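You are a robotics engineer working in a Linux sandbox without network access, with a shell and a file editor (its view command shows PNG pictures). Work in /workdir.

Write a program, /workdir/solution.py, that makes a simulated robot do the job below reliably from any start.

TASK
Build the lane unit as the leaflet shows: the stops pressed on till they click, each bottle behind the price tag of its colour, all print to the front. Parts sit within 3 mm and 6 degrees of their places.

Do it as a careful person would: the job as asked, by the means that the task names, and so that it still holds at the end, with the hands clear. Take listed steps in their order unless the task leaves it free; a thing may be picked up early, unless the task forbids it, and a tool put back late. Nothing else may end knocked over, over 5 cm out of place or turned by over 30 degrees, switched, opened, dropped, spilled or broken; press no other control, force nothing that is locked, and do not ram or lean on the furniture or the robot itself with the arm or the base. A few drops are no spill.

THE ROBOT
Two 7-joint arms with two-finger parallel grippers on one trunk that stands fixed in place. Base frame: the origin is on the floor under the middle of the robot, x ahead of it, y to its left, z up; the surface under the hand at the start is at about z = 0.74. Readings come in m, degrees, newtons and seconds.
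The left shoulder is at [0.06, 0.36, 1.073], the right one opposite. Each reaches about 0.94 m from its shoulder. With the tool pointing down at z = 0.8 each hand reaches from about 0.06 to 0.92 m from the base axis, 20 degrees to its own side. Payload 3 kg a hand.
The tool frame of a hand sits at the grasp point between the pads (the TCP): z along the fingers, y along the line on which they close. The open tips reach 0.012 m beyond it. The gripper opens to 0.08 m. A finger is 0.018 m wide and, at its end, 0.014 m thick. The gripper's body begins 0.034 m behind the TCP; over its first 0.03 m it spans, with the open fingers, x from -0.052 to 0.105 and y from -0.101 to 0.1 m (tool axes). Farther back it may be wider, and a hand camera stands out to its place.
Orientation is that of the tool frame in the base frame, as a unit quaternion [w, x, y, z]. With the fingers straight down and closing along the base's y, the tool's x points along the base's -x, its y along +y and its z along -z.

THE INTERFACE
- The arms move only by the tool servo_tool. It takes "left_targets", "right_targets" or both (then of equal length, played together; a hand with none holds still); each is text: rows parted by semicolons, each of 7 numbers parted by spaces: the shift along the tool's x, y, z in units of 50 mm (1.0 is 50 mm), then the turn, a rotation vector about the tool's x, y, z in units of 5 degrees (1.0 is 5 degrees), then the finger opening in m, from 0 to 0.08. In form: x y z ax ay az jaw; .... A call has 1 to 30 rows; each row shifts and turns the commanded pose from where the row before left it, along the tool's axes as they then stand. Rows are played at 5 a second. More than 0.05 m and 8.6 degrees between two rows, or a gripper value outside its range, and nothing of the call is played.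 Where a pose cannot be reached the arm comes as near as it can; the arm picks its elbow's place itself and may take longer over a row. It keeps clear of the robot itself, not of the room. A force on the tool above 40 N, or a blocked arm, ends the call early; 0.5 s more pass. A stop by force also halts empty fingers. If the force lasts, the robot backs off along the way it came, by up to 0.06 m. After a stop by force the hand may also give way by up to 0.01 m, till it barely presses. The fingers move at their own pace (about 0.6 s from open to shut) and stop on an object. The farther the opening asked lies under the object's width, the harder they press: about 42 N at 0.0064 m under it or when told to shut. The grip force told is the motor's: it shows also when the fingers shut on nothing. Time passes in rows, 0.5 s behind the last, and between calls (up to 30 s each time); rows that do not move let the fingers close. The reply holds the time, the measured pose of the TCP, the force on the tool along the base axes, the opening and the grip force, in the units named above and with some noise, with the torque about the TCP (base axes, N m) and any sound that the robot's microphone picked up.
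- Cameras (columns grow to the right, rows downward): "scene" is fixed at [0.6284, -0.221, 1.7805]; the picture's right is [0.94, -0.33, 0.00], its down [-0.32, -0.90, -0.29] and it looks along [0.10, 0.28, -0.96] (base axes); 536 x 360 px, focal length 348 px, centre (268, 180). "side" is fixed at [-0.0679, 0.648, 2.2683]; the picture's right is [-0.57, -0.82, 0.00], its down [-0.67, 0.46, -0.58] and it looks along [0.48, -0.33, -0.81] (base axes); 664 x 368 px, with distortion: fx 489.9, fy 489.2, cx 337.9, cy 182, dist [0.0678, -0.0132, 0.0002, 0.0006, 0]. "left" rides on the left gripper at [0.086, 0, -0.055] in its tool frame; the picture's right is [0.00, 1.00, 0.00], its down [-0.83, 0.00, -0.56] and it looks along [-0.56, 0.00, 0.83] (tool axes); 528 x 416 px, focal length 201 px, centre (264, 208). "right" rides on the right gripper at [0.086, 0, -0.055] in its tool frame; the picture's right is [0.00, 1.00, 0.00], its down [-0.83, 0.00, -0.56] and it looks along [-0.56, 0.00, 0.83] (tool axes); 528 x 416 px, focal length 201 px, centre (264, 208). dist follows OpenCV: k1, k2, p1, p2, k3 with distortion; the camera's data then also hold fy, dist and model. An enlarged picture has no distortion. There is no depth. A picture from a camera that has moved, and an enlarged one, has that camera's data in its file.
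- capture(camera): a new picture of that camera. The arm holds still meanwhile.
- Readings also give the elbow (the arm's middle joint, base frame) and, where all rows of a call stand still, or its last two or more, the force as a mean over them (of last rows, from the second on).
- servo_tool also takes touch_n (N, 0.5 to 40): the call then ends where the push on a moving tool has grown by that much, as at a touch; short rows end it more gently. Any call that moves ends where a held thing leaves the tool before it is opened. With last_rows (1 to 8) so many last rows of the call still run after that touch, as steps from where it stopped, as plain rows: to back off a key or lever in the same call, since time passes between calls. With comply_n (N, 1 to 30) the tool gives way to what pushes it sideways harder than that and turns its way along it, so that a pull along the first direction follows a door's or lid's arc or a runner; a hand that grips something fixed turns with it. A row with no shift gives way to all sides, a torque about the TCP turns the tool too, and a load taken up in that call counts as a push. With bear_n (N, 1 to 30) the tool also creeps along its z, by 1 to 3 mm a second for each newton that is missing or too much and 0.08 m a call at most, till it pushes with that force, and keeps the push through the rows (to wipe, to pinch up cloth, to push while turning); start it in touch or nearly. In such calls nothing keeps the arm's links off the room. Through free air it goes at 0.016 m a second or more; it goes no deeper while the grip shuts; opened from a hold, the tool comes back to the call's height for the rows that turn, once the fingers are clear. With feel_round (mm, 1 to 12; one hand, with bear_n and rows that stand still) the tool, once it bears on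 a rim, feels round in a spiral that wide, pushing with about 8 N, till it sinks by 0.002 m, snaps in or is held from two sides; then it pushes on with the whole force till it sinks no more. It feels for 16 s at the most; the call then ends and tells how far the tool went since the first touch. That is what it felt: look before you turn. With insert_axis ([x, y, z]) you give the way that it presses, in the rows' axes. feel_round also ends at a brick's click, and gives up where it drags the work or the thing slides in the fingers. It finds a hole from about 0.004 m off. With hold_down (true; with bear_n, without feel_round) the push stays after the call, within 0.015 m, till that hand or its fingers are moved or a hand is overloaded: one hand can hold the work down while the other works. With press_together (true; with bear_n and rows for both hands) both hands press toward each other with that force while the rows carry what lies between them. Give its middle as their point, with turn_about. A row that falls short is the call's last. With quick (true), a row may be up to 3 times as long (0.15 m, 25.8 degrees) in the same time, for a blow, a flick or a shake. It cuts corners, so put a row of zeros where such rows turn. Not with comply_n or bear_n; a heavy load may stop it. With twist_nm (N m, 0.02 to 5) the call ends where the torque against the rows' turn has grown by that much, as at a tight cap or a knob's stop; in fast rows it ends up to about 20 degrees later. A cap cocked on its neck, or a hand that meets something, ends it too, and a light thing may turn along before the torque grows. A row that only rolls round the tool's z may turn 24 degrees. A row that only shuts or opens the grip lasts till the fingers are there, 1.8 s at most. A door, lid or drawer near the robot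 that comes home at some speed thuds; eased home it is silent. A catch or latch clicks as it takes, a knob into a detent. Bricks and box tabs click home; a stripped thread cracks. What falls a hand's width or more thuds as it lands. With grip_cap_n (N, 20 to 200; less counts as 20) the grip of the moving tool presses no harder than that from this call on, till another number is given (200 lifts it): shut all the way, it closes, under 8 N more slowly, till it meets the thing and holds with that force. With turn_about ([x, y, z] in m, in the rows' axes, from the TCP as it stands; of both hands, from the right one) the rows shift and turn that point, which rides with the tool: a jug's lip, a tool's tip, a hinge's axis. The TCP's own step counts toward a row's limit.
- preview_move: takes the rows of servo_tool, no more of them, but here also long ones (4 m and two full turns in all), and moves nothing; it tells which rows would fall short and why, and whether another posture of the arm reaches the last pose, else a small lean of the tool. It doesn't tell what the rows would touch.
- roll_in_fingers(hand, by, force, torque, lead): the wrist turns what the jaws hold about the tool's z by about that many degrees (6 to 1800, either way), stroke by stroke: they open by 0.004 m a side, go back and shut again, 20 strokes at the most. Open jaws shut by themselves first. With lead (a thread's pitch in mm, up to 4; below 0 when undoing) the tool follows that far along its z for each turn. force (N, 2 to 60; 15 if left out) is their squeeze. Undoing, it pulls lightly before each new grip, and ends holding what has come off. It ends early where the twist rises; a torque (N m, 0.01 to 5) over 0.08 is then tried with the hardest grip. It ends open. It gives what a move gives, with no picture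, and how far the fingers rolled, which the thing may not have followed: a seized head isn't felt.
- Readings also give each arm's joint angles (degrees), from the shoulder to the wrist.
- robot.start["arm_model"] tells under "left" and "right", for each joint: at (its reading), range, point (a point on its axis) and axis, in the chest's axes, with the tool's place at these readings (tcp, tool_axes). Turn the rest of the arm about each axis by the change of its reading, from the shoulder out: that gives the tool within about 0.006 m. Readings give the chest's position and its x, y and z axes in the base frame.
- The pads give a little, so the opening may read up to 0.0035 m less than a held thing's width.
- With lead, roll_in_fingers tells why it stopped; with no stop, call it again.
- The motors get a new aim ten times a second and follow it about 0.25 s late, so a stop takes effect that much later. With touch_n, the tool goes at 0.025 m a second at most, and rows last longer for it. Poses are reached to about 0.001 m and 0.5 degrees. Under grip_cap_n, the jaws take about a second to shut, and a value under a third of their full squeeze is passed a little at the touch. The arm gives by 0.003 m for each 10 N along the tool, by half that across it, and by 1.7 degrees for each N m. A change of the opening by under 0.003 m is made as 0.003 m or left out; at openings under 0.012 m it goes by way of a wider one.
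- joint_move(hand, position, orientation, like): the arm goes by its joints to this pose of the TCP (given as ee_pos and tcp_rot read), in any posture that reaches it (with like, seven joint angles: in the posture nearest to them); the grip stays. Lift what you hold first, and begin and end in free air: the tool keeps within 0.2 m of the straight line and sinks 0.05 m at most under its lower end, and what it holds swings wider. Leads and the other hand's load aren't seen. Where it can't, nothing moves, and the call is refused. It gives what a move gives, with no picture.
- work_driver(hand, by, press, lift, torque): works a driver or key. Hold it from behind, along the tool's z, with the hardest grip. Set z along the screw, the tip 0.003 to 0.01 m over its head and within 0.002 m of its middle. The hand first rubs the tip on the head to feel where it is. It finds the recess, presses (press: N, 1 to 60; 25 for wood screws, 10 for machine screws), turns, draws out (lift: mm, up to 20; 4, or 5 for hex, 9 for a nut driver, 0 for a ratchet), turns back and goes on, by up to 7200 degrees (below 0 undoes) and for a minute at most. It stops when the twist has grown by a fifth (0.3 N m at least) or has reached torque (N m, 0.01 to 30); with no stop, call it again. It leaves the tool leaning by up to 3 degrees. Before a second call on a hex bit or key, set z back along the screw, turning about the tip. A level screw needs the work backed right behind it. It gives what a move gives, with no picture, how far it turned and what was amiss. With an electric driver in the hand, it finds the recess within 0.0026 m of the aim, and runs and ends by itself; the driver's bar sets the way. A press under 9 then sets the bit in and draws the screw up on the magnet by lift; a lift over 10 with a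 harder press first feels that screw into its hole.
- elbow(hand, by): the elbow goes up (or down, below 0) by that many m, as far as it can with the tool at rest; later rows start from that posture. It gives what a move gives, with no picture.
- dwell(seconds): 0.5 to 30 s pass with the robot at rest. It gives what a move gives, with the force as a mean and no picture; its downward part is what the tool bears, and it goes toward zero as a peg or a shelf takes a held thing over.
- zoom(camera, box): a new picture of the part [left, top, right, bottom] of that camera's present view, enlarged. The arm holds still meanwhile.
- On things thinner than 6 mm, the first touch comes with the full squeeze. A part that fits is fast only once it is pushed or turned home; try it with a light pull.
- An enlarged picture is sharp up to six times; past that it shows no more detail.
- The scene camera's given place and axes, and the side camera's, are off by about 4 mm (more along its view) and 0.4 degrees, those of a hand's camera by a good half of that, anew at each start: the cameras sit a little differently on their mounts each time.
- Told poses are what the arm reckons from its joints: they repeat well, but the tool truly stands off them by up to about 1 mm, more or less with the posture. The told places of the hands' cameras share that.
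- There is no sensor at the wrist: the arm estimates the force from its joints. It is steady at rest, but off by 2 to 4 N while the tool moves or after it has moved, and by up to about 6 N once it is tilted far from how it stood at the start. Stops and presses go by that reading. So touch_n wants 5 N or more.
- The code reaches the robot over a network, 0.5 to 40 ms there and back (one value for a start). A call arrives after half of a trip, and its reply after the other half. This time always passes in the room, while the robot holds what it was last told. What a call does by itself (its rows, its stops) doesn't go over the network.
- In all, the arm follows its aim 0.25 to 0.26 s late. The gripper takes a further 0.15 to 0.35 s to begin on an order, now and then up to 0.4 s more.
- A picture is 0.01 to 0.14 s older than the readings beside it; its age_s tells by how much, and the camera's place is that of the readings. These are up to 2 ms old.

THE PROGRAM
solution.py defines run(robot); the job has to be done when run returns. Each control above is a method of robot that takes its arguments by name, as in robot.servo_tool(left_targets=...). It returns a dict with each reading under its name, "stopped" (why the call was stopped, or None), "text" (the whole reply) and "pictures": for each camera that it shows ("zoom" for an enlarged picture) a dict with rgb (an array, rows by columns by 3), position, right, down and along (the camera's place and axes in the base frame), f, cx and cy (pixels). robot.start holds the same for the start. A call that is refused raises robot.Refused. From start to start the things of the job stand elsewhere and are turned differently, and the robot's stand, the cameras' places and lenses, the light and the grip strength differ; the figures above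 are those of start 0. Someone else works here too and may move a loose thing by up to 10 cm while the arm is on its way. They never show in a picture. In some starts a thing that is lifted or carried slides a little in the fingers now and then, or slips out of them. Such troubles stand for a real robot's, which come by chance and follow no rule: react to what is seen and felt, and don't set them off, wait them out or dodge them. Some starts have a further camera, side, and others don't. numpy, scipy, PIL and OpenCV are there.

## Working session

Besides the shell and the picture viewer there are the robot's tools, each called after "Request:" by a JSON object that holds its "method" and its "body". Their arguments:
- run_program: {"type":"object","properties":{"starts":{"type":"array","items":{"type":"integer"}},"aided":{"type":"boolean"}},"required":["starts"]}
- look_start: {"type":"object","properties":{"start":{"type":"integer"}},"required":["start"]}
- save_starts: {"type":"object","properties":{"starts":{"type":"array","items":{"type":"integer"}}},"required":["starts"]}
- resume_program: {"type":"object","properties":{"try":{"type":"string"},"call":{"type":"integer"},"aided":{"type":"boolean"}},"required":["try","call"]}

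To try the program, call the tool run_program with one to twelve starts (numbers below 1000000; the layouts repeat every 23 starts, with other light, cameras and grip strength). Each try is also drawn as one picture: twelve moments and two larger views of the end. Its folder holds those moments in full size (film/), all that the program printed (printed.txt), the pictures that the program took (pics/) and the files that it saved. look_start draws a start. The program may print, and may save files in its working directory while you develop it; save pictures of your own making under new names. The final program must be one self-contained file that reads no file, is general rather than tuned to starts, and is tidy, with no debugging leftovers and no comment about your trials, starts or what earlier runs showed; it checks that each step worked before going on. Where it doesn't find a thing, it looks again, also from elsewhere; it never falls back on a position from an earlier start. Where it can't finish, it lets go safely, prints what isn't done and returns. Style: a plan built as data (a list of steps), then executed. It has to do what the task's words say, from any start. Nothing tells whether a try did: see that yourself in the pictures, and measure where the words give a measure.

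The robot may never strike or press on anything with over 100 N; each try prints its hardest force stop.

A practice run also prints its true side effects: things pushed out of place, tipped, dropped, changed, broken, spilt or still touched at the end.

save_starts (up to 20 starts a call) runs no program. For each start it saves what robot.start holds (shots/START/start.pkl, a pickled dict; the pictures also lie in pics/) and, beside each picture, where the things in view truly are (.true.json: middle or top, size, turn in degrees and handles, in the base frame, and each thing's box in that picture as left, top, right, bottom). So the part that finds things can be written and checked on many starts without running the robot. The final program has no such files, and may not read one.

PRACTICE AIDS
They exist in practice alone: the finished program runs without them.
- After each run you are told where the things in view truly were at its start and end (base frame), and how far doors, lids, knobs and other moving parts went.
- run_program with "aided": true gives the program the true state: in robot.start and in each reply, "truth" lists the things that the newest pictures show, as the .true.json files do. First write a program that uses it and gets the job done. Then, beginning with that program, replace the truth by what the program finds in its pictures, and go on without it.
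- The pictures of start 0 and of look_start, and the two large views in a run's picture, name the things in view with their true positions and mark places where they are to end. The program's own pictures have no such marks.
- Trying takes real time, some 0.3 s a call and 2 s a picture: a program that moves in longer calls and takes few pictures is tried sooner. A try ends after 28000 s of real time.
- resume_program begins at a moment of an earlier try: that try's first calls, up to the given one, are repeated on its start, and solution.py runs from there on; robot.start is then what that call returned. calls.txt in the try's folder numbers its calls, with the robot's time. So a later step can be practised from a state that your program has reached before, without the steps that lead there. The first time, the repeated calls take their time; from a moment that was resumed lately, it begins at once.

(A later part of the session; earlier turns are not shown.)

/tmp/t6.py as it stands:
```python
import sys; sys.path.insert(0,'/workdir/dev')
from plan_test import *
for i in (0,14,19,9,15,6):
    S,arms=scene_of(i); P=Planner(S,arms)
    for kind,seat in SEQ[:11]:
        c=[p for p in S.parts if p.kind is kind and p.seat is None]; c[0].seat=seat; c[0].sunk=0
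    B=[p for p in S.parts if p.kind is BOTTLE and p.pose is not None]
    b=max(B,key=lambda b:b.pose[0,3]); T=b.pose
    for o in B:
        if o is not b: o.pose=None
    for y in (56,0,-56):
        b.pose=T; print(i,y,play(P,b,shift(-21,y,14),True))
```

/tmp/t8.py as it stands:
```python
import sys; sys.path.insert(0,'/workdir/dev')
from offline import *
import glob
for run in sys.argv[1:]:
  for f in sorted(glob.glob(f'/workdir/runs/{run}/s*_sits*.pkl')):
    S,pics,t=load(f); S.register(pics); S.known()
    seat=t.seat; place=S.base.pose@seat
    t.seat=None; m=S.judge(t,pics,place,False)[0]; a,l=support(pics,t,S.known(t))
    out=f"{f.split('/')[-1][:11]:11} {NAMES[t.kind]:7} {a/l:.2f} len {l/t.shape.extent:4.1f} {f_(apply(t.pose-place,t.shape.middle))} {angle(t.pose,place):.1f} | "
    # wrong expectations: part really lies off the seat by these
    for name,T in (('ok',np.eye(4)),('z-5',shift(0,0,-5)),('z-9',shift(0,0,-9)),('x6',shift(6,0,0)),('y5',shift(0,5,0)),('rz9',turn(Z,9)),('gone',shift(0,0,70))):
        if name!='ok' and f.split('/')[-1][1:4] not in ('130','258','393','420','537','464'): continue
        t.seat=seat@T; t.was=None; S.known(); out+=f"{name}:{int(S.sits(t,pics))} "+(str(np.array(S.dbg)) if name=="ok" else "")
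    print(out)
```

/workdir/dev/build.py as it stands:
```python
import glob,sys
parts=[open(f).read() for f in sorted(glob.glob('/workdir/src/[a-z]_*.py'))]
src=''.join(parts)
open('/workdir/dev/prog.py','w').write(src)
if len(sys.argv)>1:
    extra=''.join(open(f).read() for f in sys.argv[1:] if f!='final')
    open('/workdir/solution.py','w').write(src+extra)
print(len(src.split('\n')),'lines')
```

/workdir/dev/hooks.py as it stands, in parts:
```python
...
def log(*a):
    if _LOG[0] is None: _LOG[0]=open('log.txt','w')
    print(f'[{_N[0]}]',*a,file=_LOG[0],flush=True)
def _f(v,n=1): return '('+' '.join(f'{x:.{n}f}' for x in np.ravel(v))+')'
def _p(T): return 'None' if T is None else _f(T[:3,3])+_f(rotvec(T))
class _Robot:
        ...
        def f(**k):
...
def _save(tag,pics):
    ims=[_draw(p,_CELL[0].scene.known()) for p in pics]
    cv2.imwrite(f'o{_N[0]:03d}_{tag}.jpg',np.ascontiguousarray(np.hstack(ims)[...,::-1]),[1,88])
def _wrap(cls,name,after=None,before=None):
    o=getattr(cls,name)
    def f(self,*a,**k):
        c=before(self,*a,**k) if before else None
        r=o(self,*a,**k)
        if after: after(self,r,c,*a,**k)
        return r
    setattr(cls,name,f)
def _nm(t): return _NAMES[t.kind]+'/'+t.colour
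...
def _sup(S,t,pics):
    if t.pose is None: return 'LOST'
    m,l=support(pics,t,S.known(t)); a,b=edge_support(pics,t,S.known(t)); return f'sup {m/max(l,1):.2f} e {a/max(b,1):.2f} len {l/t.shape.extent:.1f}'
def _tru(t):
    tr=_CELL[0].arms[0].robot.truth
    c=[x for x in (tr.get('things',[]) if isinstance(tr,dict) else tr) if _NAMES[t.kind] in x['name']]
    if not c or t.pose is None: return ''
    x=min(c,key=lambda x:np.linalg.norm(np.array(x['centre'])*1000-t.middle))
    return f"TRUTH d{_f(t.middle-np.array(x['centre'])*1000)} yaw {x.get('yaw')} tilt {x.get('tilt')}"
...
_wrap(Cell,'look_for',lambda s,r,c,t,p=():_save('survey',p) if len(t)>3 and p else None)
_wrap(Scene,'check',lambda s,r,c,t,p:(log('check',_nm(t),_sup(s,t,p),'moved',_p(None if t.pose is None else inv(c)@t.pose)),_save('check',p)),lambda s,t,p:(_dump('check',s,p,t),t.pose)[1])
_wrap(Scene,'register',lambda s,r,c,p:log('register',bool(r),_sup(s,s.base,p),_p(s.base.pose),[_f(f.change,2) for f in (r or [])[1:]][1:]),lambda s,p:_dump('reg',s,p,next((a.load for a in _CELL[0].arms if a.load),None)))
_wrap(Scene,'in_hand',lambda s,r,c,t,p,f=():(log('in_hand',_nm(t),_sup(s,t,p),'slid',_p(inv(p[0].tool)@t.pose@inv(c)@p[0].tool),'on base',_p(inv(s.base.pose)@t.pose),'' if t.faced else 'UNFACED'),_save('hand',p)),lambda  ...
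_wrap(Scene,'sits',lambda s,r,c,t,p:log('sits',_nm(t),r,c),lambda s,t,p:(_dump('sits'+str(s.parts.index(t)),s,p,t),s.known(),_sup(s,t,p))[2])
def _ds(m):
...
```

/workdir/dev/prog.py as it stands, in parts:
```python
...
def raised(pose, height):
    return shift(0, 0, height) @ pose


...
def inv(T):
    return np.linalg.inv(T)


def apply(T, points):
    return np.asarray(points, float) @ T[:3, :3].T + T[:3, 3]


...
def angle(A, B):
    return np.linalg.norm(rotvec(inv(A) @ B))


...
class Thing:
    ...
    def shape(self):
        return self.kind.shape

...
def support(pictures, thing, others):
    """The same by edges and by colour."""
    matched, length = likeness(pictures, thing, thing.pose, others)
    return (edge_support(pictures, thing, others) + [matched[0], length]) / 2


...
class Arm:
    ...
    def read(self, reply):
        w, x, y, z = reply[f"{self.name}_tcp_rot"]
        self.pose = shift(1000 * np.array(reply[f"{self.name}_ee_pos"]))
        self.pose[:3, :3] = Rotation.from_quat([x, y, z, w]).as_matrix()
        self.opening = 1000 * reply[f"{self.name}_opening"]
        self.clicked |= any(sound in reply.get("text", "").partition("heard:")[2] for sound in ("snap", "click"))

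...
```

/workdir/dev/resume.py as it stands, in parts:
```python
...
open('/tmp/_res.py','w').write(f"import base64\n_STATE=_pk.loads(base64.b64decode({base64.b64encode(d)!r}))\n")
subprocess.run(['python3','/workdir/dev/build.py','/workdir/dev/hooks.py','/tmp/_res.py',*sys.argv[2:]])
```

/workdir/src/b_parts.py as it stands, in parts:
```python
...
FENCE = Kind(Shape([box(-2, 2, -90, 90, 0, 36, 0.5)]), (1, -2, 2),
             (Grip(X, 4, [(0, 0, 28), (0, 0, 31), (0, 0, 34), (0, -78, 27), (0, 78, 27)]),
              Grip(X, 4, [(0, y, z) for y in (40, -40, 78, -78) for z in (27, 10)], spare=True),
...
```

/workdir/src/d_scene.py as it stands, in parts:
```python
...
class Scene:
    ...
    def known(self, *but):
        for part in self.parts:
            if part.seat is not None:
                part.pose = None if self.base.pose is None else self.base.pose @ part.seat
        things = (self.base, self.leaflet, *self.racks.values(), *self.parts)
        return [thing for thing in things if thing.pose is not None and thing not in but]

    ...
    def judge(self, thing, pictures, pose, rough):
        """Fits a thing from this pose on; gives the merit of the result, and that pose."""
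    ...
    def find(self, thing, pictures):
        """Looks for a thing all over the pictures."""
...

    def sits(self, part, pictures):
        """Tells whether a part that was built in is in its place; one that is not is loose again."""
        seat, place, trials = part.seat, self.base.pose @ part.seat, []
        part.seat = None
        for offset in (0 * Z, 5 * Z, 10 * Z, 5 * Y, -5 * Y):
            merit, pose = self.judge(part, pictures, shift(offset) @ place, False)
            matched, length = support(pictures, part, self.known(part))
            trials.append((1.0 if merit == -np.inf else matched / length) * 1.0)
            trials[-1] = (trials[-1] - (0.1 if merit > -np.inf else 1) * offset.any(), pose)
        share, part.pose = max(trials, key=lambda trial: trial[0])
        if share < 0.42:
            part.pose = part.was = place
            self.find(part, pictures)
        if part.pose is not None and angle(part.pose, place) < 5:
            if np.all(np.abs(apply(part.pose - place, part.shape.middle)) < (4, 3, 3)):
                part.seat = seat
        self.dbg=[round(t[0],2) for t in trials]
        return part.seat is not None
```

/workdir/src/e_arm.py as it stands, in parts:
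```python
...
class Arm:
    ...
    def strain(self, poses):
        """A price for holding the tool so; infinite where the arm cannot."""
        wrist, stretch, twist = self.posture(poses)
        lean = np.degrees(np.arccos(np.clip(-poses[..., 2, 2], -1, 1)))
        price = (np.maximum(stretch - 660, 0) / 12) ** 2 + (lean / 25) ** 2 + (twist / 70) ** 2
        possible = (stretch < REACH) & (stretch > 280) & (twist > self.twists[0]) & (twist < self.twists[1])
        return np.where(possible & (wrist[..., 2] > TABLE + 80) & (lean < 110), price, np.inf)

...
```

```bash
cd /workdir && python3 - <<'E'
d='src/d_scene.py'
s=open(d).read(); i=s.index('    def sits(')
open(d,'w').write(s[:i]+'''    def sits(self, part, pictures):
        """Tells whether a part that was built in is in its place; one that is not is loose again."""
        seat, place, trials = part.seat, self.base.pose @ part.seat, []
        if support(pictures, part, self.known(part))[1] < 2.5 * part.shape.extent:
            return True
        part.seat = None
        for height in (0, 5, 10):
            self.judge(part, pictures, raised(place, height), False)
            matched, length = support(pictures, part, self.known(part))
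            trials.append((matched / max(length, 1) - 0.12 * bool(height), part.pose))
        share, part.pose = max(trials, key=lambda trial: trial[0])
        if share < 0.36:
            part.pose = part.was = place
            self.find(part, pictures)
        if part.pose is not None and angle(part.pose, place) < 5:
            if np.all(np.abs(apply(part.pose - place, part.shape.middle)) < (4, 3, 3)):
                part.seat = seat
        return part.seat is not None
''')
h='dev/hooks.py'; s=open(h).read()
s=s.replace("_wrap(Scene,'sits',lambda s,r,c,t,p:log('sits',_nm(t),r,c),","_wrap(Scene,'sits',lambda s,r,c,t,p:(log('sits',_nm(t),r,c,'->',_sup(s,t,p) if not r else '',_p(None if t.pose is None else inv(s.base.pose)@t.pose),_tru(t)),r or _save('sits',p)),")
s=s.replace("[_f(f.change,2) for f in (r or [])[1:]][1:])","[_f(f.change,2) for f in (r or [])[1:]][1:],_tru(s.base))")
s=s.replace("'moved',_p(None if t.pose is None else inv(c)@t.pose))","'moved',_p(None if t.pose is None else inv(c)@t.pose),_tru(t))")
open(h,'w').write(s)
E
python3 dev/build.py; sed -i 's/+(str(np.array(S.dbg)) if name=="ok" else "")//' /tmp/t8.py;  python3 /tmp/t8.py 014_start3 014_start14 | grep -v "ok:1 $"; python3 /tmp/t6.py; python3 dev/plan_test.py $(seq 0 22)
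```

```text
1736 lines
s130_sits12 divider 0.93 len  7.4 (-0.3 0.3 0.3) 0.5 | ok:1 z-5:0 z-9:0 x6:1 y5:0 rz9:0 gone:1 
s258_sits5. tag     0.90 len 12.1 (0.0 -0.1 0.1) 0.4 | ok:1 z-5:0 z-9:0 x6:0 y5:1 rz9:0 gone:0 
s393_sits1. fence   0.84 len  6.6 (0.0 0.5 -0.1) 0.2 | ok:1 z-5:0 z-9:0 x6:0 y5:1 rz9:0 gone:0 
s420_sits4. bottle  0.79 len 11.1 (-0.9 -0.9 0.1) 1.5 | ok:1 z-5:0 z-9:0 x6:0 y5:0 rz9:0 gone:0 
s537_sits0. board   0.78 len  9.2 (-0.0 0.1 0.1) 0.1 | ok:1 z-5:1 z-9:0 x6:0 y5:1 rz9:0 gone:1 
s464_sits3. bottle  0.64 len  7.3 (-0.9 1.7 0.6) 1.2 | ok:1 z-5:0 z-9:0 x6:0 y5:1 rz9:0 gone:0 
bottle r 49 (-0 -7 96) w26 lean65 r707 q99 -> lean65 r690 q91 final 0.9s
0 56 r49
bottle r 39 (0 -6 97) w26 lean55 r711 q-69 -> lean55 r668 q-83 final 0.0s
0 0 r39
bottle r 34 (0 0 90) w26 lean60 r715 q-75 -> lean60 r649 q-90 final 0.0s
0 -56 r34
bottle r 68 (-0 6 97) w26 lean55 r715 q-66 -> lean55 r424 q44 via 0.6s
bottle l 6 (0 0 90) w26 lean0 r651 q51 -> lean0 r642 q-70 final 0.0s
14 56 r68>l6
bottle r 66 (-0 6 97) w26 lean55 r715 q-66 -> lean55 r412 q36 via 0.5s
bottle r 5 (0 0 90) w38 lean15 r502 q-87 -> lean15 r668 q34 final 0.0s
14 0 r66>r5
bottle r 63 (-0 6 97) w26 lean55 r715 q-66 -> lean55 r412 q36 via 0.5s
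bottle r 2 (0 0 90) w38 lean5 r505 q-82 -> lean5 r667 q28 final 0.0s
14 -56 r63>r2
bottle r 40 (-6 0 98) w38 lean50 r712 q37 -> lean50 r670 q63 final 0.0s
19 56 r40
bottle r 37 (-6 0 98) w38 lean50 r712 q37 -> lean50 r635 q60 final 0.0s
19 0 r37
bottle r 35 (-6 0 98) w38 lean50 r712 q37 -> lean50 r603 q57 final 0.0s
19 -56 r35
bottle r 22 (0 0 90) w38 lean45 r710 q8 -> lean45 r593 q49 final 0.0s
9 56 r22
bottle r 22 (0 0 90) w38 lean45 r710 q8 -> lean45 r567 q44 final 0.0s
9 0 r22
bottle r 21 (0 0 90) w38 lean45 r710 q8 -> lean45 r544 q38 final 0.0s
9 -56 r21
bottle r 31 (0 0 90) w38 lean55 r714 q-69 -> lean55 r613 q64 final 0.0s
15 56 r31
bottle r 29 (0 0 90) w38 lean55 r714 q-69 -> lean55 r584 q60 final 0.0s
15 0 r29
bottle r 29 (0 0 90) w38 lean55 r714 q-69 -> lean55 r559 q56 final 0.0s
15 -56 r29
bottle r 24 (0 0 90) w38 lean50 r710 q-53 -> lean50 r590 q54 final 0.0s
6 56 r24
bottle r 24 (0 0 90) w38 lean50 r710 q-53 -> lean50 r563 q50 final 0.0s
6 0 r24
bottle r 24 (0 0 90) w38 lean50 r710 q-53 -> lean50 r541 q44 final 0.0s
6 -56 r24
== 0 100.0 st:l3 st:r12 st:r6 di:l4 di:l2 di:l1 di:l0 ta:r14 ta:r3 ta:r21 fe:NONE bo:r16 bo:r34 bo:r15 bo:l45 3s
== 1 0.0 st:r40>r5 st:r3 st:r3 di:l32 di:l7 di:l3 di:l2 ta:r4 ta:r1 ta:r31>r3 fe:l92~r8 bo:r4 bo:r2 bo:r12 bo:l52 6s
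== 2 50.0 st:r11 st:r44>l8 st:r3 di:l10 di:l3 di:l2 di:l1 ta:r7 ta:r1 ta:r16 fe:NONE bo:r10 bo:r1 bo:r7 bo:l48 3s
== 3 100.0 st:l1 st:l7 st:r6 di:l4 di:l2 di:l1 di:l0 ta:r14 ta:r3 ta:r16 fe:NONE bo:r17 bo:r3 bo:l27 bo:l45 1s
== 4 0.0 st:r5 st:r38>r3 st:r3 di:l24 di:l7 di:l3 di:l2 ta:r4 ta:r1 ta:r3 fe:l91~r8 bo:r23 bo:r0 bo:r13 bo:l51 4s
== 5 50.0 st:r36>l0 st:r47>r11 st:r3 di:l8 di:l3 di:l2 di:l1 ta:r7 ta:r6 ta:r32>r6 fe:NONE bo:r8 bo:r3 bo:r35 bo:l48 6s
== 6 -50.0 st:r39>r3 st:r3 st:r3 di:r10 di:l19 di:l7 di:l3 ta:r1 ta:r1 ta:r3 fe:l87~r8 bo:r24 bo:r0 bo:r46 bo:l59 4s
== 7 50.0 st:l7 st:r7 st:r40>r3 di:l8 di:l3 di:l2 di:l1 ta:r7 ta:r1 ta:r6 fe:NONE bo:r8 bo:r10 bo:r39 bo:l48 3s
== 8 0.0 st:r6 st:r4 st:r3 di:l21 di:l7 di:l3 di:l2 ta:r4 ta:r1 ta:r17 fe:l91~r8 bo:r6 bo:r30 bo:r34 bo:l51 3s
== 9 -50.0 st:r1 st:r37>r3 st:r3 di:r10 di:l19 di:l7 di:l3 ta:r1 ta:r1 ta:r21 fe:l87~r8 bo:r9 bo:r21 bo:r21 bo:l59 5s
== 10 50.0 st:l3 st:r7 st:r4 di:l10 di:l3 di:l2 di:l1 ta:r7 ta:r2 ta:r6 fe:NONE bo:r8 bo:r9 bo:r30>l4 bo:l48 3s
== 11 50.0 st:r11 st:r7 st:r42>r5 di:l8 di:l3 di:l2 di:l1 ta:r7 ta:r2 ta:r8 fe:NONE bo:r10 bo:r2 bo:r25 bo:l48 3s
== 12 0.0 st:r5 st:r3 st:r37>r3 di:l21 di:l7 di:l3 di:l2 ta:r4 ta:r1 ta:r28>r2 fe:l91~r8 bo:r4 bo:r12 bo:r30>r2 bo:l51 8s
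== 13 50.0 st:r38>l3 st:r7 st:r39>r3 di:l8 di:l3 di:l2 di:l1 ta:r8 ta:r1 ta:r6 fe:NONE bo:r21 bo:r1 bo:r7 bo:l48 4s
== 14 50.0 st:l6 st:r7 st:r3 di:l8 di:l3 di:l2 di:l1 ta:r7 ta:r6 ta:r6 fe:NONE bo:NONE bo:r2 bo:r7 bo:l48 1s
== 15 0.0 st:r5 st:r3 st:r38>r3 di:l21 di:l7 di:l3 di:l2 ta:r4 ta:r1 ta:r29>r3 fe:l92~r8 bo:r14 bo:r29 bo:r5 bo:l52 7s
== 16 50.0 st:r40>l4 st:r7 st:r42>r5 di:l8 di:l3 di:l2 di:l1 ta:r7 ta:r1 ta:r6 fe:NONE bo:r8 bo:r2 bo:r37 bo:l48 4s
== 17 100.0 st:l0 st:l5 st:r6 di:l4 di:l2 di:l1 di:l0 ta:r14 ta:r3 ta:r32>l5 fe:NONE bo:r24 bo:r3 bo:r32>l6 bo:l45 5s
== 18 100.0 st:l3 st:r12 st:r40>r7 di:l4 di:l2 di:l1 di:l0 ta:r14 ta:r3 ta:r31>l5 fe:NONE bo:r16 bo:r13 bo:r20 bo:l45 5s
== 19 100.0 st:l1 st:l10 st:r41>r6 di:l4 di:l2 di:l1 di:l0 ta:r14 ta:r3 ta:r13 fe:NONE bo:r40 bo:r4 bo:r40 bo:l45 4s
== 20 100.0 st:l35>l1 st:l10 st:r6 di:l4 di:l2 di:l1 di:l0 ta:r14 ta:r6 ta:r32>l5 fe:NONE bo:r16 bo:r3 bo:r16 bo:l45 4s
== 21 50.0 st:r14 st:r8 st:r4 di:l8 di:l3 di:l2 di:l1 ta:r7 ta:r1 ta:r32>r6 fe:NONE bo:r8 bo:r8 bo:r33>r6 bo:l48 5s
== 22 50.0 st:l6 st:r7 st:r3 di:l20 di:l3 di:l2 di:l1 ta:r7 ta:r4 ta:r12 fe:NONE bo:r9 bo:r0 bo:r24 bo:l48 2s
```

```bash
cd /workdir && python3 - <<'E'
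def sub(f,a,b,n=1):
    s=open(f).read(); assert s.count(a)==n,(f,a,s.count(a)); open(f,'w').write(s.replace(a,b))
sub('src/b_parts.py',"(0, 0, 34), (0, -78, 27), (0, 78, 27)])","(0, 0, 34), (0, -79, 31), (0, 79, 31)])")
sub('src/e_arm.py',"""        price = (np.maximum(stretch - 660, 0) / 12) ** 2 + (lean / 25) ** 2 + (twist / 70) ** 2
""","""        price = (np.maximum(stretch - 660, 0) / 12) ** 2 + 3 * np.maximum(stretch - 710, 0)
        price = price + (lean / 25) ** 2 + (twist / 70) ** 2
""")
E
python3 dev/build.py;  python3 /tmp/t6.py | grep bottle | head -9; python3 dev/plan_test.py 0 1 2 6 | cut -c1-200; python3 dev/plan_test.py 1 6 | grep "fence\|board"
```

```text
1737 lines
bottle r 49 (-0 -7 96) w26 lean65 r707 q99 -> lean65 r690 q91 final 0.8s
bottle r 41 (0 -6 97) w26 lean55 r711 q-69 -> lean55 r668 q-83 final 0.5s
bottle r 38 (0 -6 97) w26 lean60 r709 q-75 -> lean60 r646 q-89 final 0.0s
bottle r 71 (0 7 96) w26 lean65 r711 q101 -> lean65 r647 q-60 via 0.6s
bottle l 5 (0 0 90) w38 lean0 r651 q41 -> lean0 r642 q20 final 0.0s
bottle r 69 (0 7 96) w26 lean65 r711 q101 -> lean65 r622 q-62 via 0.5s
bottle r 3 (0 0 90) w38 lean15 r463 q23 -> lean15 r668 q34 final 0.0s
bottle r 66 (0 7 96) w26 lean65 r711 q101 -> lean65 r622 q-62 via 0.5s
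bottle r 1 (0 0 90) w38 lean10 r477 q21 -> lean10 r652 q29 final 0.0s
== 0 100.0 st:l3 st:r12 st:r6 di:l4 di:l2 di:l1 di:l0 ta:r14 ta:r3 ta:r21 fe:l61>l10 bo:r16 bo:r38 bo:r15 bo:l51 4s
== 1 0.0 st:r40>r5 st:r3 st:r3 di:l32 di:l7 di:l3 di:l2 ta:r4 ta:r1 ta:r31>r3 fe:l55>l10 bo:r4 bo:r2 bo:r12 bo:l58 8s
== 2 50.0 st:r11 st:r44>l8 st:r3 di:l10 di:l3 di:l2 di:l1 ta:r7 ta:r1 ta:r16 fe:l60>l10 bo:r10 bo:r1 bo:r7 bo:l53 6s
== 6 -50.0 st:r39>r3 st:r3 st:r3 di:r10 di:l19 di:l7 di:l3 ta:r1 ta:r1 ta:r3 fe:l54>r10 bo:r24 bo:r0 bo:r46 bo:l74 5s
fence l 55 (0 79 31) w4 lean50 r688 q73 -> lean50 r507 q82 via 2.4s
fence l 10 (0 0 34) w4 lean5 r557 q-62 -> lean5 r664 q-63 final 0.8s
board l 58 (0 76 136) w4 lean25 r712 q-97 askew-4 -> lean25 r710 q-77 final 0.4s
fence l 54 (0 79 31) w4 lean50 r679 q75 -> lean50 r461 q98 via 1.3s
fence r 10 (0 0 34) w4 lean0 r585 q-77 -> lean0 r649 q-65 final 0.7s
board l 74 (0 76 136) w4 lean40 r714 q-98 askew-4 -> lean40 r712 q-80 final 0.1s
```

```bash
cd /workdir && python3 dev/build.py dev/hooks.py && cat > dev/sum <<'E'
#!/bin/bash
# sum PREFIX: troubles and endings of the runs
for d in /workdir/runs/$1*; do
  echo "## $(basename $d) $(tail -1 $d/log.txt) $(grep -o 't=[0-9]*' $d/log.txt | tail -1) :: $(tail -1 $d/printed.txt | cut -c1-150)"
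  awk '/=====/{s=$3" "$4" "$5} /TROUBLE|Traceback|Error/{print "   ",s,"|",$0} /feel_round/{n++} END{if(n)print "    feel_round x" n}' $d/log.txt | cut -c1-150
done
E
chmod +x dev/sum
```

```text
1737 lines
```

Request:
{"method": "run_program", "body": {"starts": [0,1,2,5,6,14], "aided": true}}

```text
start 0: the program ran to its end; ended at 743 s after 560 calls; force stops 0; side effects: none; picture: runs/015_start0/film.png
truly, at the start (base frame, m): lane divider middle [0.665, 0.437, 0.77], turned -90.0 degrees; lane divider middle [0.665, 0.392, 0.77], turned -90.0 degrees; lane divider middle [0.665, 0.347, 0.77], turned -90.0 degrees; lane divider middle [0.665, 0.302, 0.77], turned -90.0 degrees; front fence middle [0.802, 0.38, 0.764], turned -90.0 degrees; back board middle [0.868, 0.38, 0.821], turned -90.0 degrees; price tag middle [0.745, -0.26, 0.763], turned -90.0 degrees; small shampoo bottle middle [0.838, -0.194, 0.791], turned -56.0 degrees; price tag middle [0.745, -0.11, 0.763], turned -90.0 degrees; small conditioner bottle middle [0.943, -0.192, 0.791], turned -132.0 degrees; price tag middle [0.745, -0.185, 0.763], turned -90.0 degrees; small conditioner bottle middle [0.819, -0.08, 0.791], turned -99.0 degrees; lane stop middle [0.644, -0.044, 0.77], turned -66.0 degrees; lane stop middle [0.682, -0.169, 0.77], turned -70.0 degrees; lane stop middle [0.632, -0.292, 0.77], turned -66.0 degrees; lane unit base middle [0.765, 0.1, 0.755], turned -90.0 degrees
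truly, at the end (base frame, m): lane divider middle [0.776, 0.016, 0.778], turned -90.0 degrees; lane divider middle [0.777, 0.127, 0.778], turned -90.0 degrees; lane divider middle [0.777, 0.184, 0.778], turned -91.0 degrees; lane divider middle [0.777, 0.072, 0.778], turned -91.0 degrees; front fence middle [0.722, 0.1, 0.772], turned -90.0 degrees; back board middle [0.831, 0.099, 0.829], turned -90.0 degrees; price tag middle [0.697, 0.156, 0.771], turned -90.0 degrees; small shampoo bottle middle [0.743, 0.155, 0.805], turned -92.0 degrees; price tag middle [0.697, 0.1, 0.771], turned -90.0 degrees; small conditioner bottle middle [0.744, 0.1, 0.805], turned -91.0 degrees; price tag middle [0.696, 0.044, 0.771], turned -90.0 degrees; small conditioner bottle middle [0.743, 0.043, 0.805], turned -91.0 degrees; lane stop middle [0.772, 0.044, 0.784], turned -90.0 degrees; lane stop middle [0.772, 0.1, 0.784], turned -91.0 degrees; lane stop middle [0.772, 0.156, 0.784], turned -91.0 degrees
left stop: the part slipped out of the fingers
middle stop: the part slipped out of the fingers
The lane unit is built.

start 1: the program ran to its end; ended at 1099 s after 808 calls; force stops 0; side effects: none; picture: runs/015_start1/film.png
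truly, at the start (base frame, m): lane divider middle [0.665, 0.338, 0.77], turned -90.0 degrees; lane divider middle [0.665, 0.293, 0.77], turned -90.0 degrees; lane divider middle [0.665, 0.247, 0.77], turned -90.0 degrees; lane divider middle [0.665, 0.202, 0.77], turned -90.0 degrees; front fence middle [0.802, 0.28, 0.764], turned -90.0 degrees; back board middle [0.868, 0.28, 0.821], turned -90.0 degrees; price tag middle [0.745, -0.36, 0.763], turned -90.0 degrees; small shampoo bottle middle [0.801, -0.177, 0.791], turned -70.0 degrees; price tag middle [0.745, -0.21, 0.763], turned -90.0 degrees; small conditioner bottle middle [0.836, -0.321, 0.791], turned -87.0 degrees; price tag middle [0.745, -0.285, 0.763], turned -90.0 degrees; small conditioner bottle middle [0.855, -0.252, 0.791], turned -101.0 degrees; lane stop middle [0.638, -0.158, 0.755], turned -119.0 degrees; lane stop middle [0.628, -0.285, 0.77], turned -66.0 degrees; lane stop middle [0.592, -0.345, 0.77], turned -46.0 degrees; lane unit base middle [0.765, 0.0, 0.755], turned -90.0 degrees
truly, at the end (base frame, m): lane divider middle [0.776, 0.084, 0.778], turned -88.0 degrees; lane divider middle [0.779, 0.028, 0.778], turned -88.0 degrees; lane divider middle [0.78, -0.028, 0.778], turned -88.0 degrees; lane divider middle [0.782, -0.084, 0.778], turned -88.0 degrees; front fence middle [0.725, -0.003, 0.772], turned -88.0 degrees; back board middle [0.834, 0.002, 0.829], turned -87.0 degrees; price tag middle [0.697, 0.053, 0.771], turned -87.0 degrees; small shampoo bottle middle [0.743, 0.055, 0.805], turned -88.0 degrees; price tag middle [0.7, -0.003, 0.771], turned -88.0 degrees; small conditioner bottle middle [0.745, 0.0, 0.805], turned -89.0 degrees; price tag middle [0.702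, -0.059, 0.771], turned -88.0 degrees; small conditioner bottle middle [0.746, -0.057, 0.805], turned -89.0 degrees; lane stop middle [0.773, 0.056, 0.784], turned -88.0 degrees; lane stop middle [0.777, -0.056, 0.784], turned -89.0 degrees; lane stop middle [0.775, 0.0, 0.784], turned -88.0 degrees
back board: the left hand has no clear way
back board: the left hand has no clear way
back board: the part does not sit in its place
back board: no grasp suits the part
back board: the part is nowhere to be seen
The lane unit is built.

start 2: the program ran to its end; ended at 1047 s after 809 calls; force stops 1, the hardest at 40 N; side effects: none; picture: runs/015_start2/film.png
truly, at the start (base frame, m): lane divider middle [0.665, 0.387, 0.77], turned -90.0 degrees; lane divider middle [0.665, 0.342, 0.77], turned -90.0 degrees; lane divider middle [0.665, 0.297, 0.77], turned -90.0 degrees; lane divider middle [0.665, 0.252, 0.77], turned -90.0 degrees; front fence middle [0.802, 0.33, 0.764], turned -90.0 degrees; back board middle [0.868, 0.33, 0.821], turned -90.0 degrees; price tag middle [0.745, -0.31, 0.763], turned -90.0 degrees; small shampoo bottle middle [0.894, -0.175, 0.791], turned -86.0 degrees; price tag middle [0.745, -0.16, 0.763], turned -90.0 degrees; small conditioner bottle middle [0.826, -0.326, 0.791], turned -136.0 degrees; price tag middle [0.745, -0.235, 0.763], turned -90.0 degrees; small conditioner bottle middle [0.815, -0.13, 0.791], turned -109.0 degrees; lane stop middle [0.687, -0.192, 0.77], turned -63.0 degrees; lane stop middle [0.615, -0.128, 0.755], turned 150.0 degrees; lane stop middle [0.633, -0.311, 0.77], turned -73.0 degrees; lane unit base middle [0.765, 0.05, 0.755], turned -90.0 degrees
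truly, at the end (base frame, m): lane divider middle [0.777, 0.079, 0.778], turned -88.0 degrees; lane divider middle [0.775, 0.135, 0.778], turned -88.0 degrees; lane divider middle [0.779, 0.023, 0.778], turned -87.0 degrees; lane divider middle [0.781, -0.033, 0.778], turned -88.0 degrees; front fence middle [0.724, 0.049, 0.772], turned -88.0 degrees; back board middle [0.832, 0.053, 0.829], turned -88.0 degrees; price tag middle [0.696, 0.105, 0.771], turned -87.0 degrees; small shampoo bottle middle [0.74, 0.106, 0.805], turned -89.0 degrees; price tag middle [0.698, 0.049, 0.771], turned -88.0 degrees; small conditioner bottle middle [0.744, 0.051, 0.805], turned -88.0 degrees; price tag middle [0.7, -0.008, 0.771], turned -88.0 degrees; small conditioner bottle middle [0.747, -0.006, 0.805], turned -89.0 degrees; lane stop middle [0.775, -0.005, 0.784], turned -88.0 degrees; lane stop middle [0.771, 0.107, 0.784], turned -87.0 degrees; lane stop middle [0.773, 0.051, 0.784], turned -88.0 degrees
left stop: the part slipped out of the fingers
front fence: the part slipped out of the fingers
front fence: the part slipped out of the fingers
back board: the part does not sit in its place
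back board: the part does not sit in its place
back board: the part does not sit in its place
back board: the fingers do not get hold of the part
The lane unit is built.

start 5: the program ran to its end; ended at 808 s after 624 calls; force stops 0; side effects: none; picture: runs/015_start5/film.png
truly, at the start (base frame, m): lane divider middle [0.665, 0.387, 0.77], turned -90.0 degrees; lane divider middle [0.665, 0.342, 0.77], turned -90.0 degrees; lane divider middle [0.665, 0.297, 0.77], turned -90.0 degrees; lane divider middle [0.665, 0.252, 0.77], turned -90.0 degrees; front fence middle [0.802, 0.33, 0.764], turned -90.0 degrees; back board middle [0.868, 0.33, 0.821], turned -90.0 degrees; price tag middle [0.745, -0.31, 0.763], turned -90.0 degrees; small shampoo bottle middle [0.797, -0.238, 0.791], turned -72.0 degrees; price tag middle [0.745, -0.16, 0.763], turned -90.0 degrees; small conditioner bottle middle [0.867, -0.284, 0.791], turned -126.0 degrees; price tag middle [0.745, -0.235, 0.763], turned -90.0 degrees; small conditioner bottle middle [0.823, -0.147, 0.791], turned -55.0 degrees; lane stop middle [0.615, -0.031, 0.755], turned -95.0 degrees; lane stop middle [0.635, -0.192, 0.755], turned 154.0 degrees; lane stop middle [0.583, -0.273, 0.77], turned -77.0 degrees
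truly, at the end (base frame, m): lane divider middle [0.778, 0.077, 0.778], turned -90.0 degrees; lane divider middle [0.778, 0.134, 0.778], turned -90.0 degrees; lane divider middle [0.778, 0.022, 0.778], turned -90.0 degrees; lane divider middle [0.778, -0.035, 0.778], turned -89.0 degrees; front fence middle [0.724, 0.049, 0.772], turned -90.0 degrees; back board middle [0.831, 0.05, 0.829], turned -90.0 degrees; price tag middle [0.698, 0.105, 0.771], turned -90.0 degrees; small shampoo bottle middle [0.744, 0.105, 0.805], turned -90.0 degrees; price tag middle [0.697, 0.049, 0.771], turned -90.0 degrees; small conditioner bottle middle [0.744, 0.048, 0.805], turned -90.0 degrees; price tag middle [0.698, -0.007, 0.771], turned -90.0 degrees; small conditioner bottle middle [0.744, -0.007, 0.805], turned -91.0 degrees; lane stop middle [0.773, 0.105, 0.784], turned -89.0 degrees; lane stop middle [0.773, 0.049, 0.784], turned -90.0 degrees; lane stop middle [0.774, -0.007, 0.784], turned -90.0 degrees
right divider: the part slipped out of the fingers
yellow tag: the part slipped out of the fingers
The lane unit is built.

start 6: the program ran to its end; ended at 704 s after 509 calls; force stops 1, the hardest at 48 N; side effects: none; picture: runs/015_start6/film.png
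truly, at the start (base frame, m): lane divider middle [0.665, 0.287, 0.77], turned -90.0 degrees; lane divider middle [0.665, 0.242, 0.77], turned -90.0 degrees; lane divider middle [0.665, 0.197, 0.77], turned -90.0 degrees; lane divider middle [0.665, 0.152, 0.77], turned -90.0 degrees; front fence middle [0.802, 0.23, 0.764], turned -90.0 degrees; back board middle [0.868, 0.23, 0.821], turned -90.0 degrees; price tag middle [0.745, -0.41, 0.763], turned -90.0 degrees; small shampoo bottle middle [0.955, -0.316, 0.791], turned -59.0 degrees; price tag middle [0.745, -0.26, 0.763], turned -90.0 degrees; small conditioner bottle middle [0.791, -0.467, 0.791], turned -123.0 degrees; price tag middle [0.745, -0.335, 0.763], turned -90.0 degrees; small conditioner bottle middle [0.947, -0.23, 0.791], turned -79.0 degrees; lane stop middle [0.631, -0.188, 0.755], turned 160.0 degrees; lane stop middle [0.609, -0.29, 0.77], turned -64.0 degrees; lane stop middle [0.655, -0.398, 0.77], turned -60.0 degrees
truly, at the end (base frame, m): lane divider middle [0.778, 0.034, 0.778], turned -90.0 degrees; lane divider middle [0.778, -0.022, 0.778], turned -90.0 degrees; lane divider middle [0.777, -0.078, 0.778], turned -90.0 degrees; lane divider middle [0.777, -0.134, 0.778], turned -90.0 degrees; front fence middle [0.725, -0.05, 0.772], turned -90.0 degrees; back board middle [0.868, 0.23, 0.821], turned -90.0 degrees; price tag middle [0.698, 0.006, 0.771], turned -90.0 degrees; small shampoo bottle middle [0.955, -0.316, 0.791], turned -59.0 degrees; price tag middle [0.698, -0.05, 0.771], turned -90.0 degrees; small conditioner bottle middle [0.791, -0.467, 0.791], turned -123.0 degrees; price tag middle [0.697, -0.106, 0.771], turned -90.0 degrees; small conditioner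 bottle middle [0.947, -0.23, 0.791], turned -79.0 degrees; lane stop middle [0.773, -0.05, 0.784], turned -90.0 degrees; lane stop middle [0.773, -0.106, 0.784], turned -91.0 degrees; lane stop middle [0.773, 0.006, 0.784], turned -91.0 degrees
front fence: the part slipped out of the fingers
front fence: no grasp suits the part
front fence: no grasp suits the part
front fence: no grasp suits the part
front fence: no grasp suits the part
front fence: no grasp suits the part
front fence: no grasp suits the part
front fence: no grasp suits the part
Not done: front fence, green bottle, yellow bottle, orange bottle, back board.

start 14: the program ran to its end; ended at 949 s after 694 calls; force stops 0; side effects: none; picture: runs/015_start14/film.png
truly, at the start (base frame, m): lane divider middle [0.665, 0.387, 0.77], turned -90.0 degrees; lane divider middle [0.665, 0.342, 0.77], turned -90.0 degrees; lane divider middle [0.665, 0.297, 0.77], turned -90.0 degrees; lane divider middle [0.665, 0.252, 0.77], turned -90.0 degrees; front fence middle [0.802, 0.33, 0.764], turned -90.0 degrees; back board middle [0.868, 0.33, 0.821], turned -90.0 degrees; price tag middle [0.745, -0.31, 0.763], turned -90.0 degrees; small shampoo bottle middle [0.941, -0.152, 0.791], turned 48.0 degrees; price tag middle [0.745, -0.16, 0.763], turned -90.0 degrees; small conditioner bottle middle [0.844, -0.234, 0.791], turned -118.0 degrees; price tag middle [0.745, -0.235, 0.763], turned -90.0 degrees; small conditioner bottle middle [0.793, -0.211, 0.791], turned -87.0 degrees; lane stop middle [0.592, -0.116, 0.77], turned -52.0 degrees; lane stop middle [0.69, -0.128, 0.77], turned -88.0 degrees; lane stop middle [0.599, -0.237, 0.77], turned -91.0 degrees; lane unit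 base middle [0.765, 0.05, 0.755], turned -90.0 degrees
truly, at the end (base frame, m): lane divider middle [0.778, 0.077, 0.778], turned -90.0 degrees; lane divider middle [0.777, 0.133, 0.778], turned -90.0 degrees; lane divider middle [0.778, 0.021, 0.778], turned -90.0 degrees; lane divider middle [0.777, -0.035, 0.778], turned -90.0 degrees; front fence middle [0.723, 0.05, 0.772], turned -90.0 degrees; back board middle [0.832, 0.049, 0.829], turned -90.0 degrees; price tag middle [0.697, 0.106, 0.771], turned -90.0 degrees; small shampoo bottle middle [0.744, 0.106, 0.805], turned -89.0 degrees; price tag middle [0.697, 0.05, 0.771], turned -90.0 degrees; small conditioner bottle middle [0.742, 0.049, 0.805], turned -91.0 degrees; price tag middle [0.698, -0.007, 0.771], turned -90.0 degrees; small conditioner bottle middle [0.744, -0.006, 0.805], turned -90.0 degrees; lane stop middle [0.773, -0.006, 0.784], turned -90.0 degrees; lane stop middle [0.773, 0.105, 0.784], turned -90.0 degrees; lane stop middle [0.773, 0.05, 0.784], turned -91.0 degrees
front fence: the part slipped out of the fingers
green bottle: no grasp suits the part
green bottle: no grasp suits the part
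green bottle: the part slipped out of the fingers
back board: the part does not sit in its place
back board: no grasp suits the part
back board: no grasp suits the part
back board: no grasp suits the part
The lane unit is built.
```

```bash
cd /workdir && dev/sum 015; grep -h "force on the tool\|above 40\|blocked" runs/015_start*/log.txt | cut -c1-220 | head
```

```text
## 015_start0 [560] END 926s t=742 :: The lane unit is built.
    left stop 174s | [25] TROUBLE the part slipped out of the fingers
    middle stop 202s | [60] TROUBLE the part slipped out of the fingers
    feel_round x3
## 015_start1 [808] END 1406s t=1098 :: The lane unit is built.
    back board 885s | [544] TROUBLE the left hand has no clear way
    back board 999s | [546] TROUBLE the left hand has no clear way
    back board 1002s | [584] TROUBLE the part does not sit in its place
    back board 1069s | [657] TROUBLE no grasp suits the part
    back board 1146s | [702] TROUBLE the part is nowhere to be seen
    feel_round x7
## 015_start14 [694] END 1175s t=948 :: The lane unit is built.
    front fence 649s | [347] TROUBLE the part slipped out of the fingers
    green bottle 829s | [450] TROUBLE no grasp suits the part
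    green bottle 837s | [464] TROUBLE no grasp suits the part
    green bottle 857s | [494] TROUBLE the part slipped out of the fingers
    back board 984s | [586] TROUBLE the part does not sit in its place
    back board 1027s | [612] TROUBLE no grasp suits the part
    back board 1057s | [627] TROUBLE no grasp suits the part
    back board 1075s | [642] TROUBLE no grasp suits the part
    feel_round x3
## 015_start2 [809] END 1271s t=1046 :: The lane unit is built.
    left stop 256s | [98] TROUBLE the part slipped out of the fingers
    front fence 622s | [361] TROUBLE the part slipped out of the fingers
    front fence 644s | [378] TROUBLE the part slipped out of the fingers
    back board 892s | [568] TROUBLE the part does not sit in its place
    back board 938s | [617] TROUBLE the part does not sit in its place
    back board 1009s | [703] TROUBLE the part does not sit in its place
    back board 1115s | [716] TROUBLE the fingers do not get hold of the part
    feel_round x2
## 015_start5 [624] END 965s t=808 :: The lane unit is built.
    right divider 470s | [238] TROUBLE the part slipped out of the fingers
    yellow tag 651s | [390] TROUBLE the part slipped out of the fingers
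    feel_round x2
## 015_start6 [509] END 868s t=704 :: Not done: front fence, green bottle, yellow bottle, orange bottle, back board.
    front fence 605s | [350] TROUBLE the part slipped out of the fingers
    front fence 654s | [375] TROUBLE no grasp suits the part
    front fence 695s | [397] TROUBLE no grasp suits the part
    front fence 732s | [418] TROUBLE no grasp suits the part
    front fence 749s | [437] TROUBLE no grasp suits the part
    front fence 766s | [461] TROUBLE no grasp suits the part
    front fence 799s | [483] TROUBLE no grasp suits the part
    front fence 831s | [505] TROUBLE no grasp suits the part
    feel_round x1
[377]     l t=511.8 1  (770.0 204.2 752.4) F (-2.3 2.8 2.7) op 34.7 stops so far: 1, the hardest at 40 N | stopped in row 1 (left hand): the force on the tool passed its limit at 40 N (the readings are from after the sto
[431]     r t=579.6 10  (686.3 -106.3 962.4) F (-1.1 0.2 -0.1) op 0.0 stops so far: 1, the hardest at 48 N | stopped in row 7 (left hand): the force on the tool passed its limit at 48 N (the readings are from after the s
```

```bash
cd /workdir && W=210 dev/lg 015_start6 | awk '/===== front fence/{f=1} f' | head -40
```

```text
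[319] ===== front fence 605s
[319] ROUTE fence/pale blue left 54 (0 79 31) w4 lean55 r682 q74 -> lean55 r460 q92 via 2s
[324] check fence/pale blue sup 0.94 e 0.97 len 4.0 moved (1.3 -0.2 -0.0)(-0.0 -0.0 -0.3) TRUTH d(0.3 -1.4 -0.0) yaw -90.0 tilt 0
[331]   felt False part on base (35.8 279.4 52.8)(-0.2 -0.3 0.0) from (36.3 280.0 6.8)(-0.1 -0.1 0.2)
[334]   felt True part on base (-145.4 50.1 1.7)(-0.0 -0.0 19.9) from (-143.4 50.2 31.1)(-0.3 -0.2 20.6)
[336] ROUTE fence/pale blue right 10 (0 0 34) w4 lean0 r584 q-77 -> lean0 r649 q-65 final 1s
[341] check fence/pale blue sup 0.90 e 0.93 len 4.0 moved (-0.4 0.8 -0.0)(-0.0 -0.0 -0.1) TRUTH d(-0.3 -0.8 -0.0) yaw -70.0 tilt 0
[348]   felt False part on base (-146.1 50.8 46.3)(0.2 0.2 19.9) from (-146.1 50.7 0.8)(-0.1 -0.0 19.8)
[350] TROUBLE the part slipped out of the fingers
[351] ===== front fence 654s
[364] find fence/pale blue sup 0.81 e 0.86 len 7.9 (722.7 -50.7 752.6)(-0.2 5.6 -0.5)  ODD 4s TRUTH d(-0.5 -0.6 -1.5) yaw -90.0 tilt 6
[375] find fence/pale blue sup 0.90 e 0.94 len 7.8 (722.8 -50.5 752.3)(-0.0 5.8 -0.4)  ODD 6s TRUTH d(-0.4 -0.5 -1.8) yaw -90.0 tilt 6
[375] ROUTE fence/pale blue NONE 0s
[375] TROUBLE no grasp suits the part
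[375] ===== front fence 695s
[386] find fence/pale blue sup 0.83 e 0.88 len 7.9 (722.4 -50.7 752.4)(-0.2 6.9 -0.5)  ODD 5s TRUTH d(-0.4 -0.7 -1.8) yaw -90.0 tilt 6
[397] find fence/pale blue sup 0.89 e 0.93 len 7.9 (723.0 -50.6 752.6)(-0.1 5.0 -0.4)  ODD 5s TRUTH d(-0.5 -0.6 -1.5) yaw -90.0 tilt 6
[397] ROUTE fence/pale blue NONE 0s
[397] TROUBLE no grasp suits the part
[397] ===== front fence 732s
[401] preview refused left 3 (500.0 420.0 1050.0)(0.0 180.0 0.0)
[402] preview refused left 4 (500.0 420.0 1050.0)(0.0 180.0 0.0)
[403] preview refused left 4 (500.0 420.0 1050.0)(0.0 180.0 0.0)
[404] preview refused left 6 (500.0 420.0 1050.0)(0.0 180.0 0.0)
[405] preview refused left 3 (500.0 420.0 1050.0)(0.0 180.0 0.0)
[406] preview refused left 4 (500.0 420.0 1050.0)(0.0 180.0 0.0)
[407] preview refused left 4 (500.0 420.0 1050.0)(0.0 180.0 0.0)
[408] preview refused left 6 (500.0 420.0 1050.0)(0.0 180.0 0.0)
[408] find fence/pale blue sup 0.65 e 0.81 len 3.8 (743.3 -52.8 757.7)(-0.1 -52.7 -0.3)  ODD 1s TRUTH d(4.0 -2.7 -3.4) yaw -90.0 tilt 6
[409] preview refused left 3 (500.0 420.0 1050.0)(0.0 180.0 0.0)
[410] preview refused left 4 (500.0 420.0 1050.0)(0.0 180.0 0.0)
[411] preview refused left 4 (500.0 420.0 1050.0)(0.0 180.0 0.0)
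[412] preview refused left 6 (500.0 420.0 1050.0)(0.0 180.0 0.0)
[418] find fence/pale blue sup 0.90 e 0.92 len 5.3 (723.0 -50.8 752.4)(-0.2 5.3 -0.4)  ODD 4s TRUTH d(-0.3 -0.8 -1.7) yaw -90.0 tilt 6
[418] ROUTE fence/pale blue NONE 0s
[418] TROUBLE no grasp suits the part
[418] ===== front fence 749s
[422] preview refused left 3 (500.0 420.0 1050.0)(0.0 180.0 0.0)
[423] preview refused left 4 (500.0 420.0 1050.0)(0.0 180.0 0.0)
[424] preview refused left 4 (500.0 420.0 1050.0)(0.0 180.0 0.0)
```

```bash
cd /workdir && W=230 dev/lg 015_start6 346 352; W=250 dev/lg 015_start6 419 434; grep -n "" runs/015_start6/calls.txt | sed -n '428,432p' | cut -c1-200
```

```text
[346]     r t=469.9 1  (619.3 -0.3 774.6) F (-0.3 0.8 0.1) op 24.4 
[347]     r t=471.1 1  (618.7 0.5 774.6) F (-0.1 0.6 0.4) op 3.3 
[348]     r t=473.6 10 {'touch_n': 18} (618.9 0.2 819.5) F (-0.1 1.8 -1.3) op 3.3 
[348]   felt False part on base (-146.1 50.8 46.3)(0.2 0.2 19.9) from (-146.1 50.7 0.8)(-0.1 -0.0 19.8)
[350]     r t=475.5 6  (723.8 -51.1 832.0) F (1.7 1.9 0.4) op 0.0 stopped in row 6 (right hand): the held thing left the tool
[350] TROUBLE the part slipped out of the fingers
[351]     r t=478.6 13 {'touch_n': 15} (723.6 -51.4 891.8) F (0.2 1.5 -1.6) op 0.0 
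[351] ===== front fence 654s
[420]     l t=572.8 5  (680.5 -0.1 951.3) F (0.2 -1.4 0.4) op 20.1 
[422] preview refused left 3 (500.0 420.0 1050.0)(0.0 180.0 0.0)
[423] preview refused left 4 (500.0 420.0 1050.0)(0.0 180.0 0.0)
[424] preview refused left 4 (500.0 420.0 1050.0)(0.0 180.0 0.0)
[425] preview refused left 6 (500.0 420.0 1050.0)(0.0 180.0 0.0)
[426] preview refused left 3 (500.0 420.0 1050.0)(0.0 180.0 0.0)
[427] preview refused left 4 (500.0 420.0 1050.0)(0.0 180.0 0.0)
[428] preview refused left 4 (500.0 420.0 1050.0)(0.0 180.0 0.0)
[429] preview refused left 6 (500.0 420.0 1050.0)(0.0 180.0 0.0)
[429] find fence/pale blue sup 0.88 e 0.96 len 2.6 (721.4 -49.7 754.6)(0.6 7.0 -0.1)  ODD 1s TRUTH d(-1.4 0.2 0.4) yaw -90.0 tilt 6
[431]     r t=579.6 10  (686.3 -106.3 962.4) F (-1.1 0.2 -0.1) op 0.0 stops so far: 1, the hardest at 48 N | stopped in row 7 (left hand): the force on the tool passed its limit at 48 N (the readings are from after the stop) (hand on the other arm)
[433]     l t=581.3 4  (702.2 13.8 963.6) F (0.1 -0.3 0.2) op 20.1 stops so far: 1, the hardest at 48 N
428:428 574.6 s preview_move
429:429 574.7 s preview_move
430:430 576.4 s preview_move
431:431 579.6 s servo_tool
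432:432 580.0 s preview_move
```

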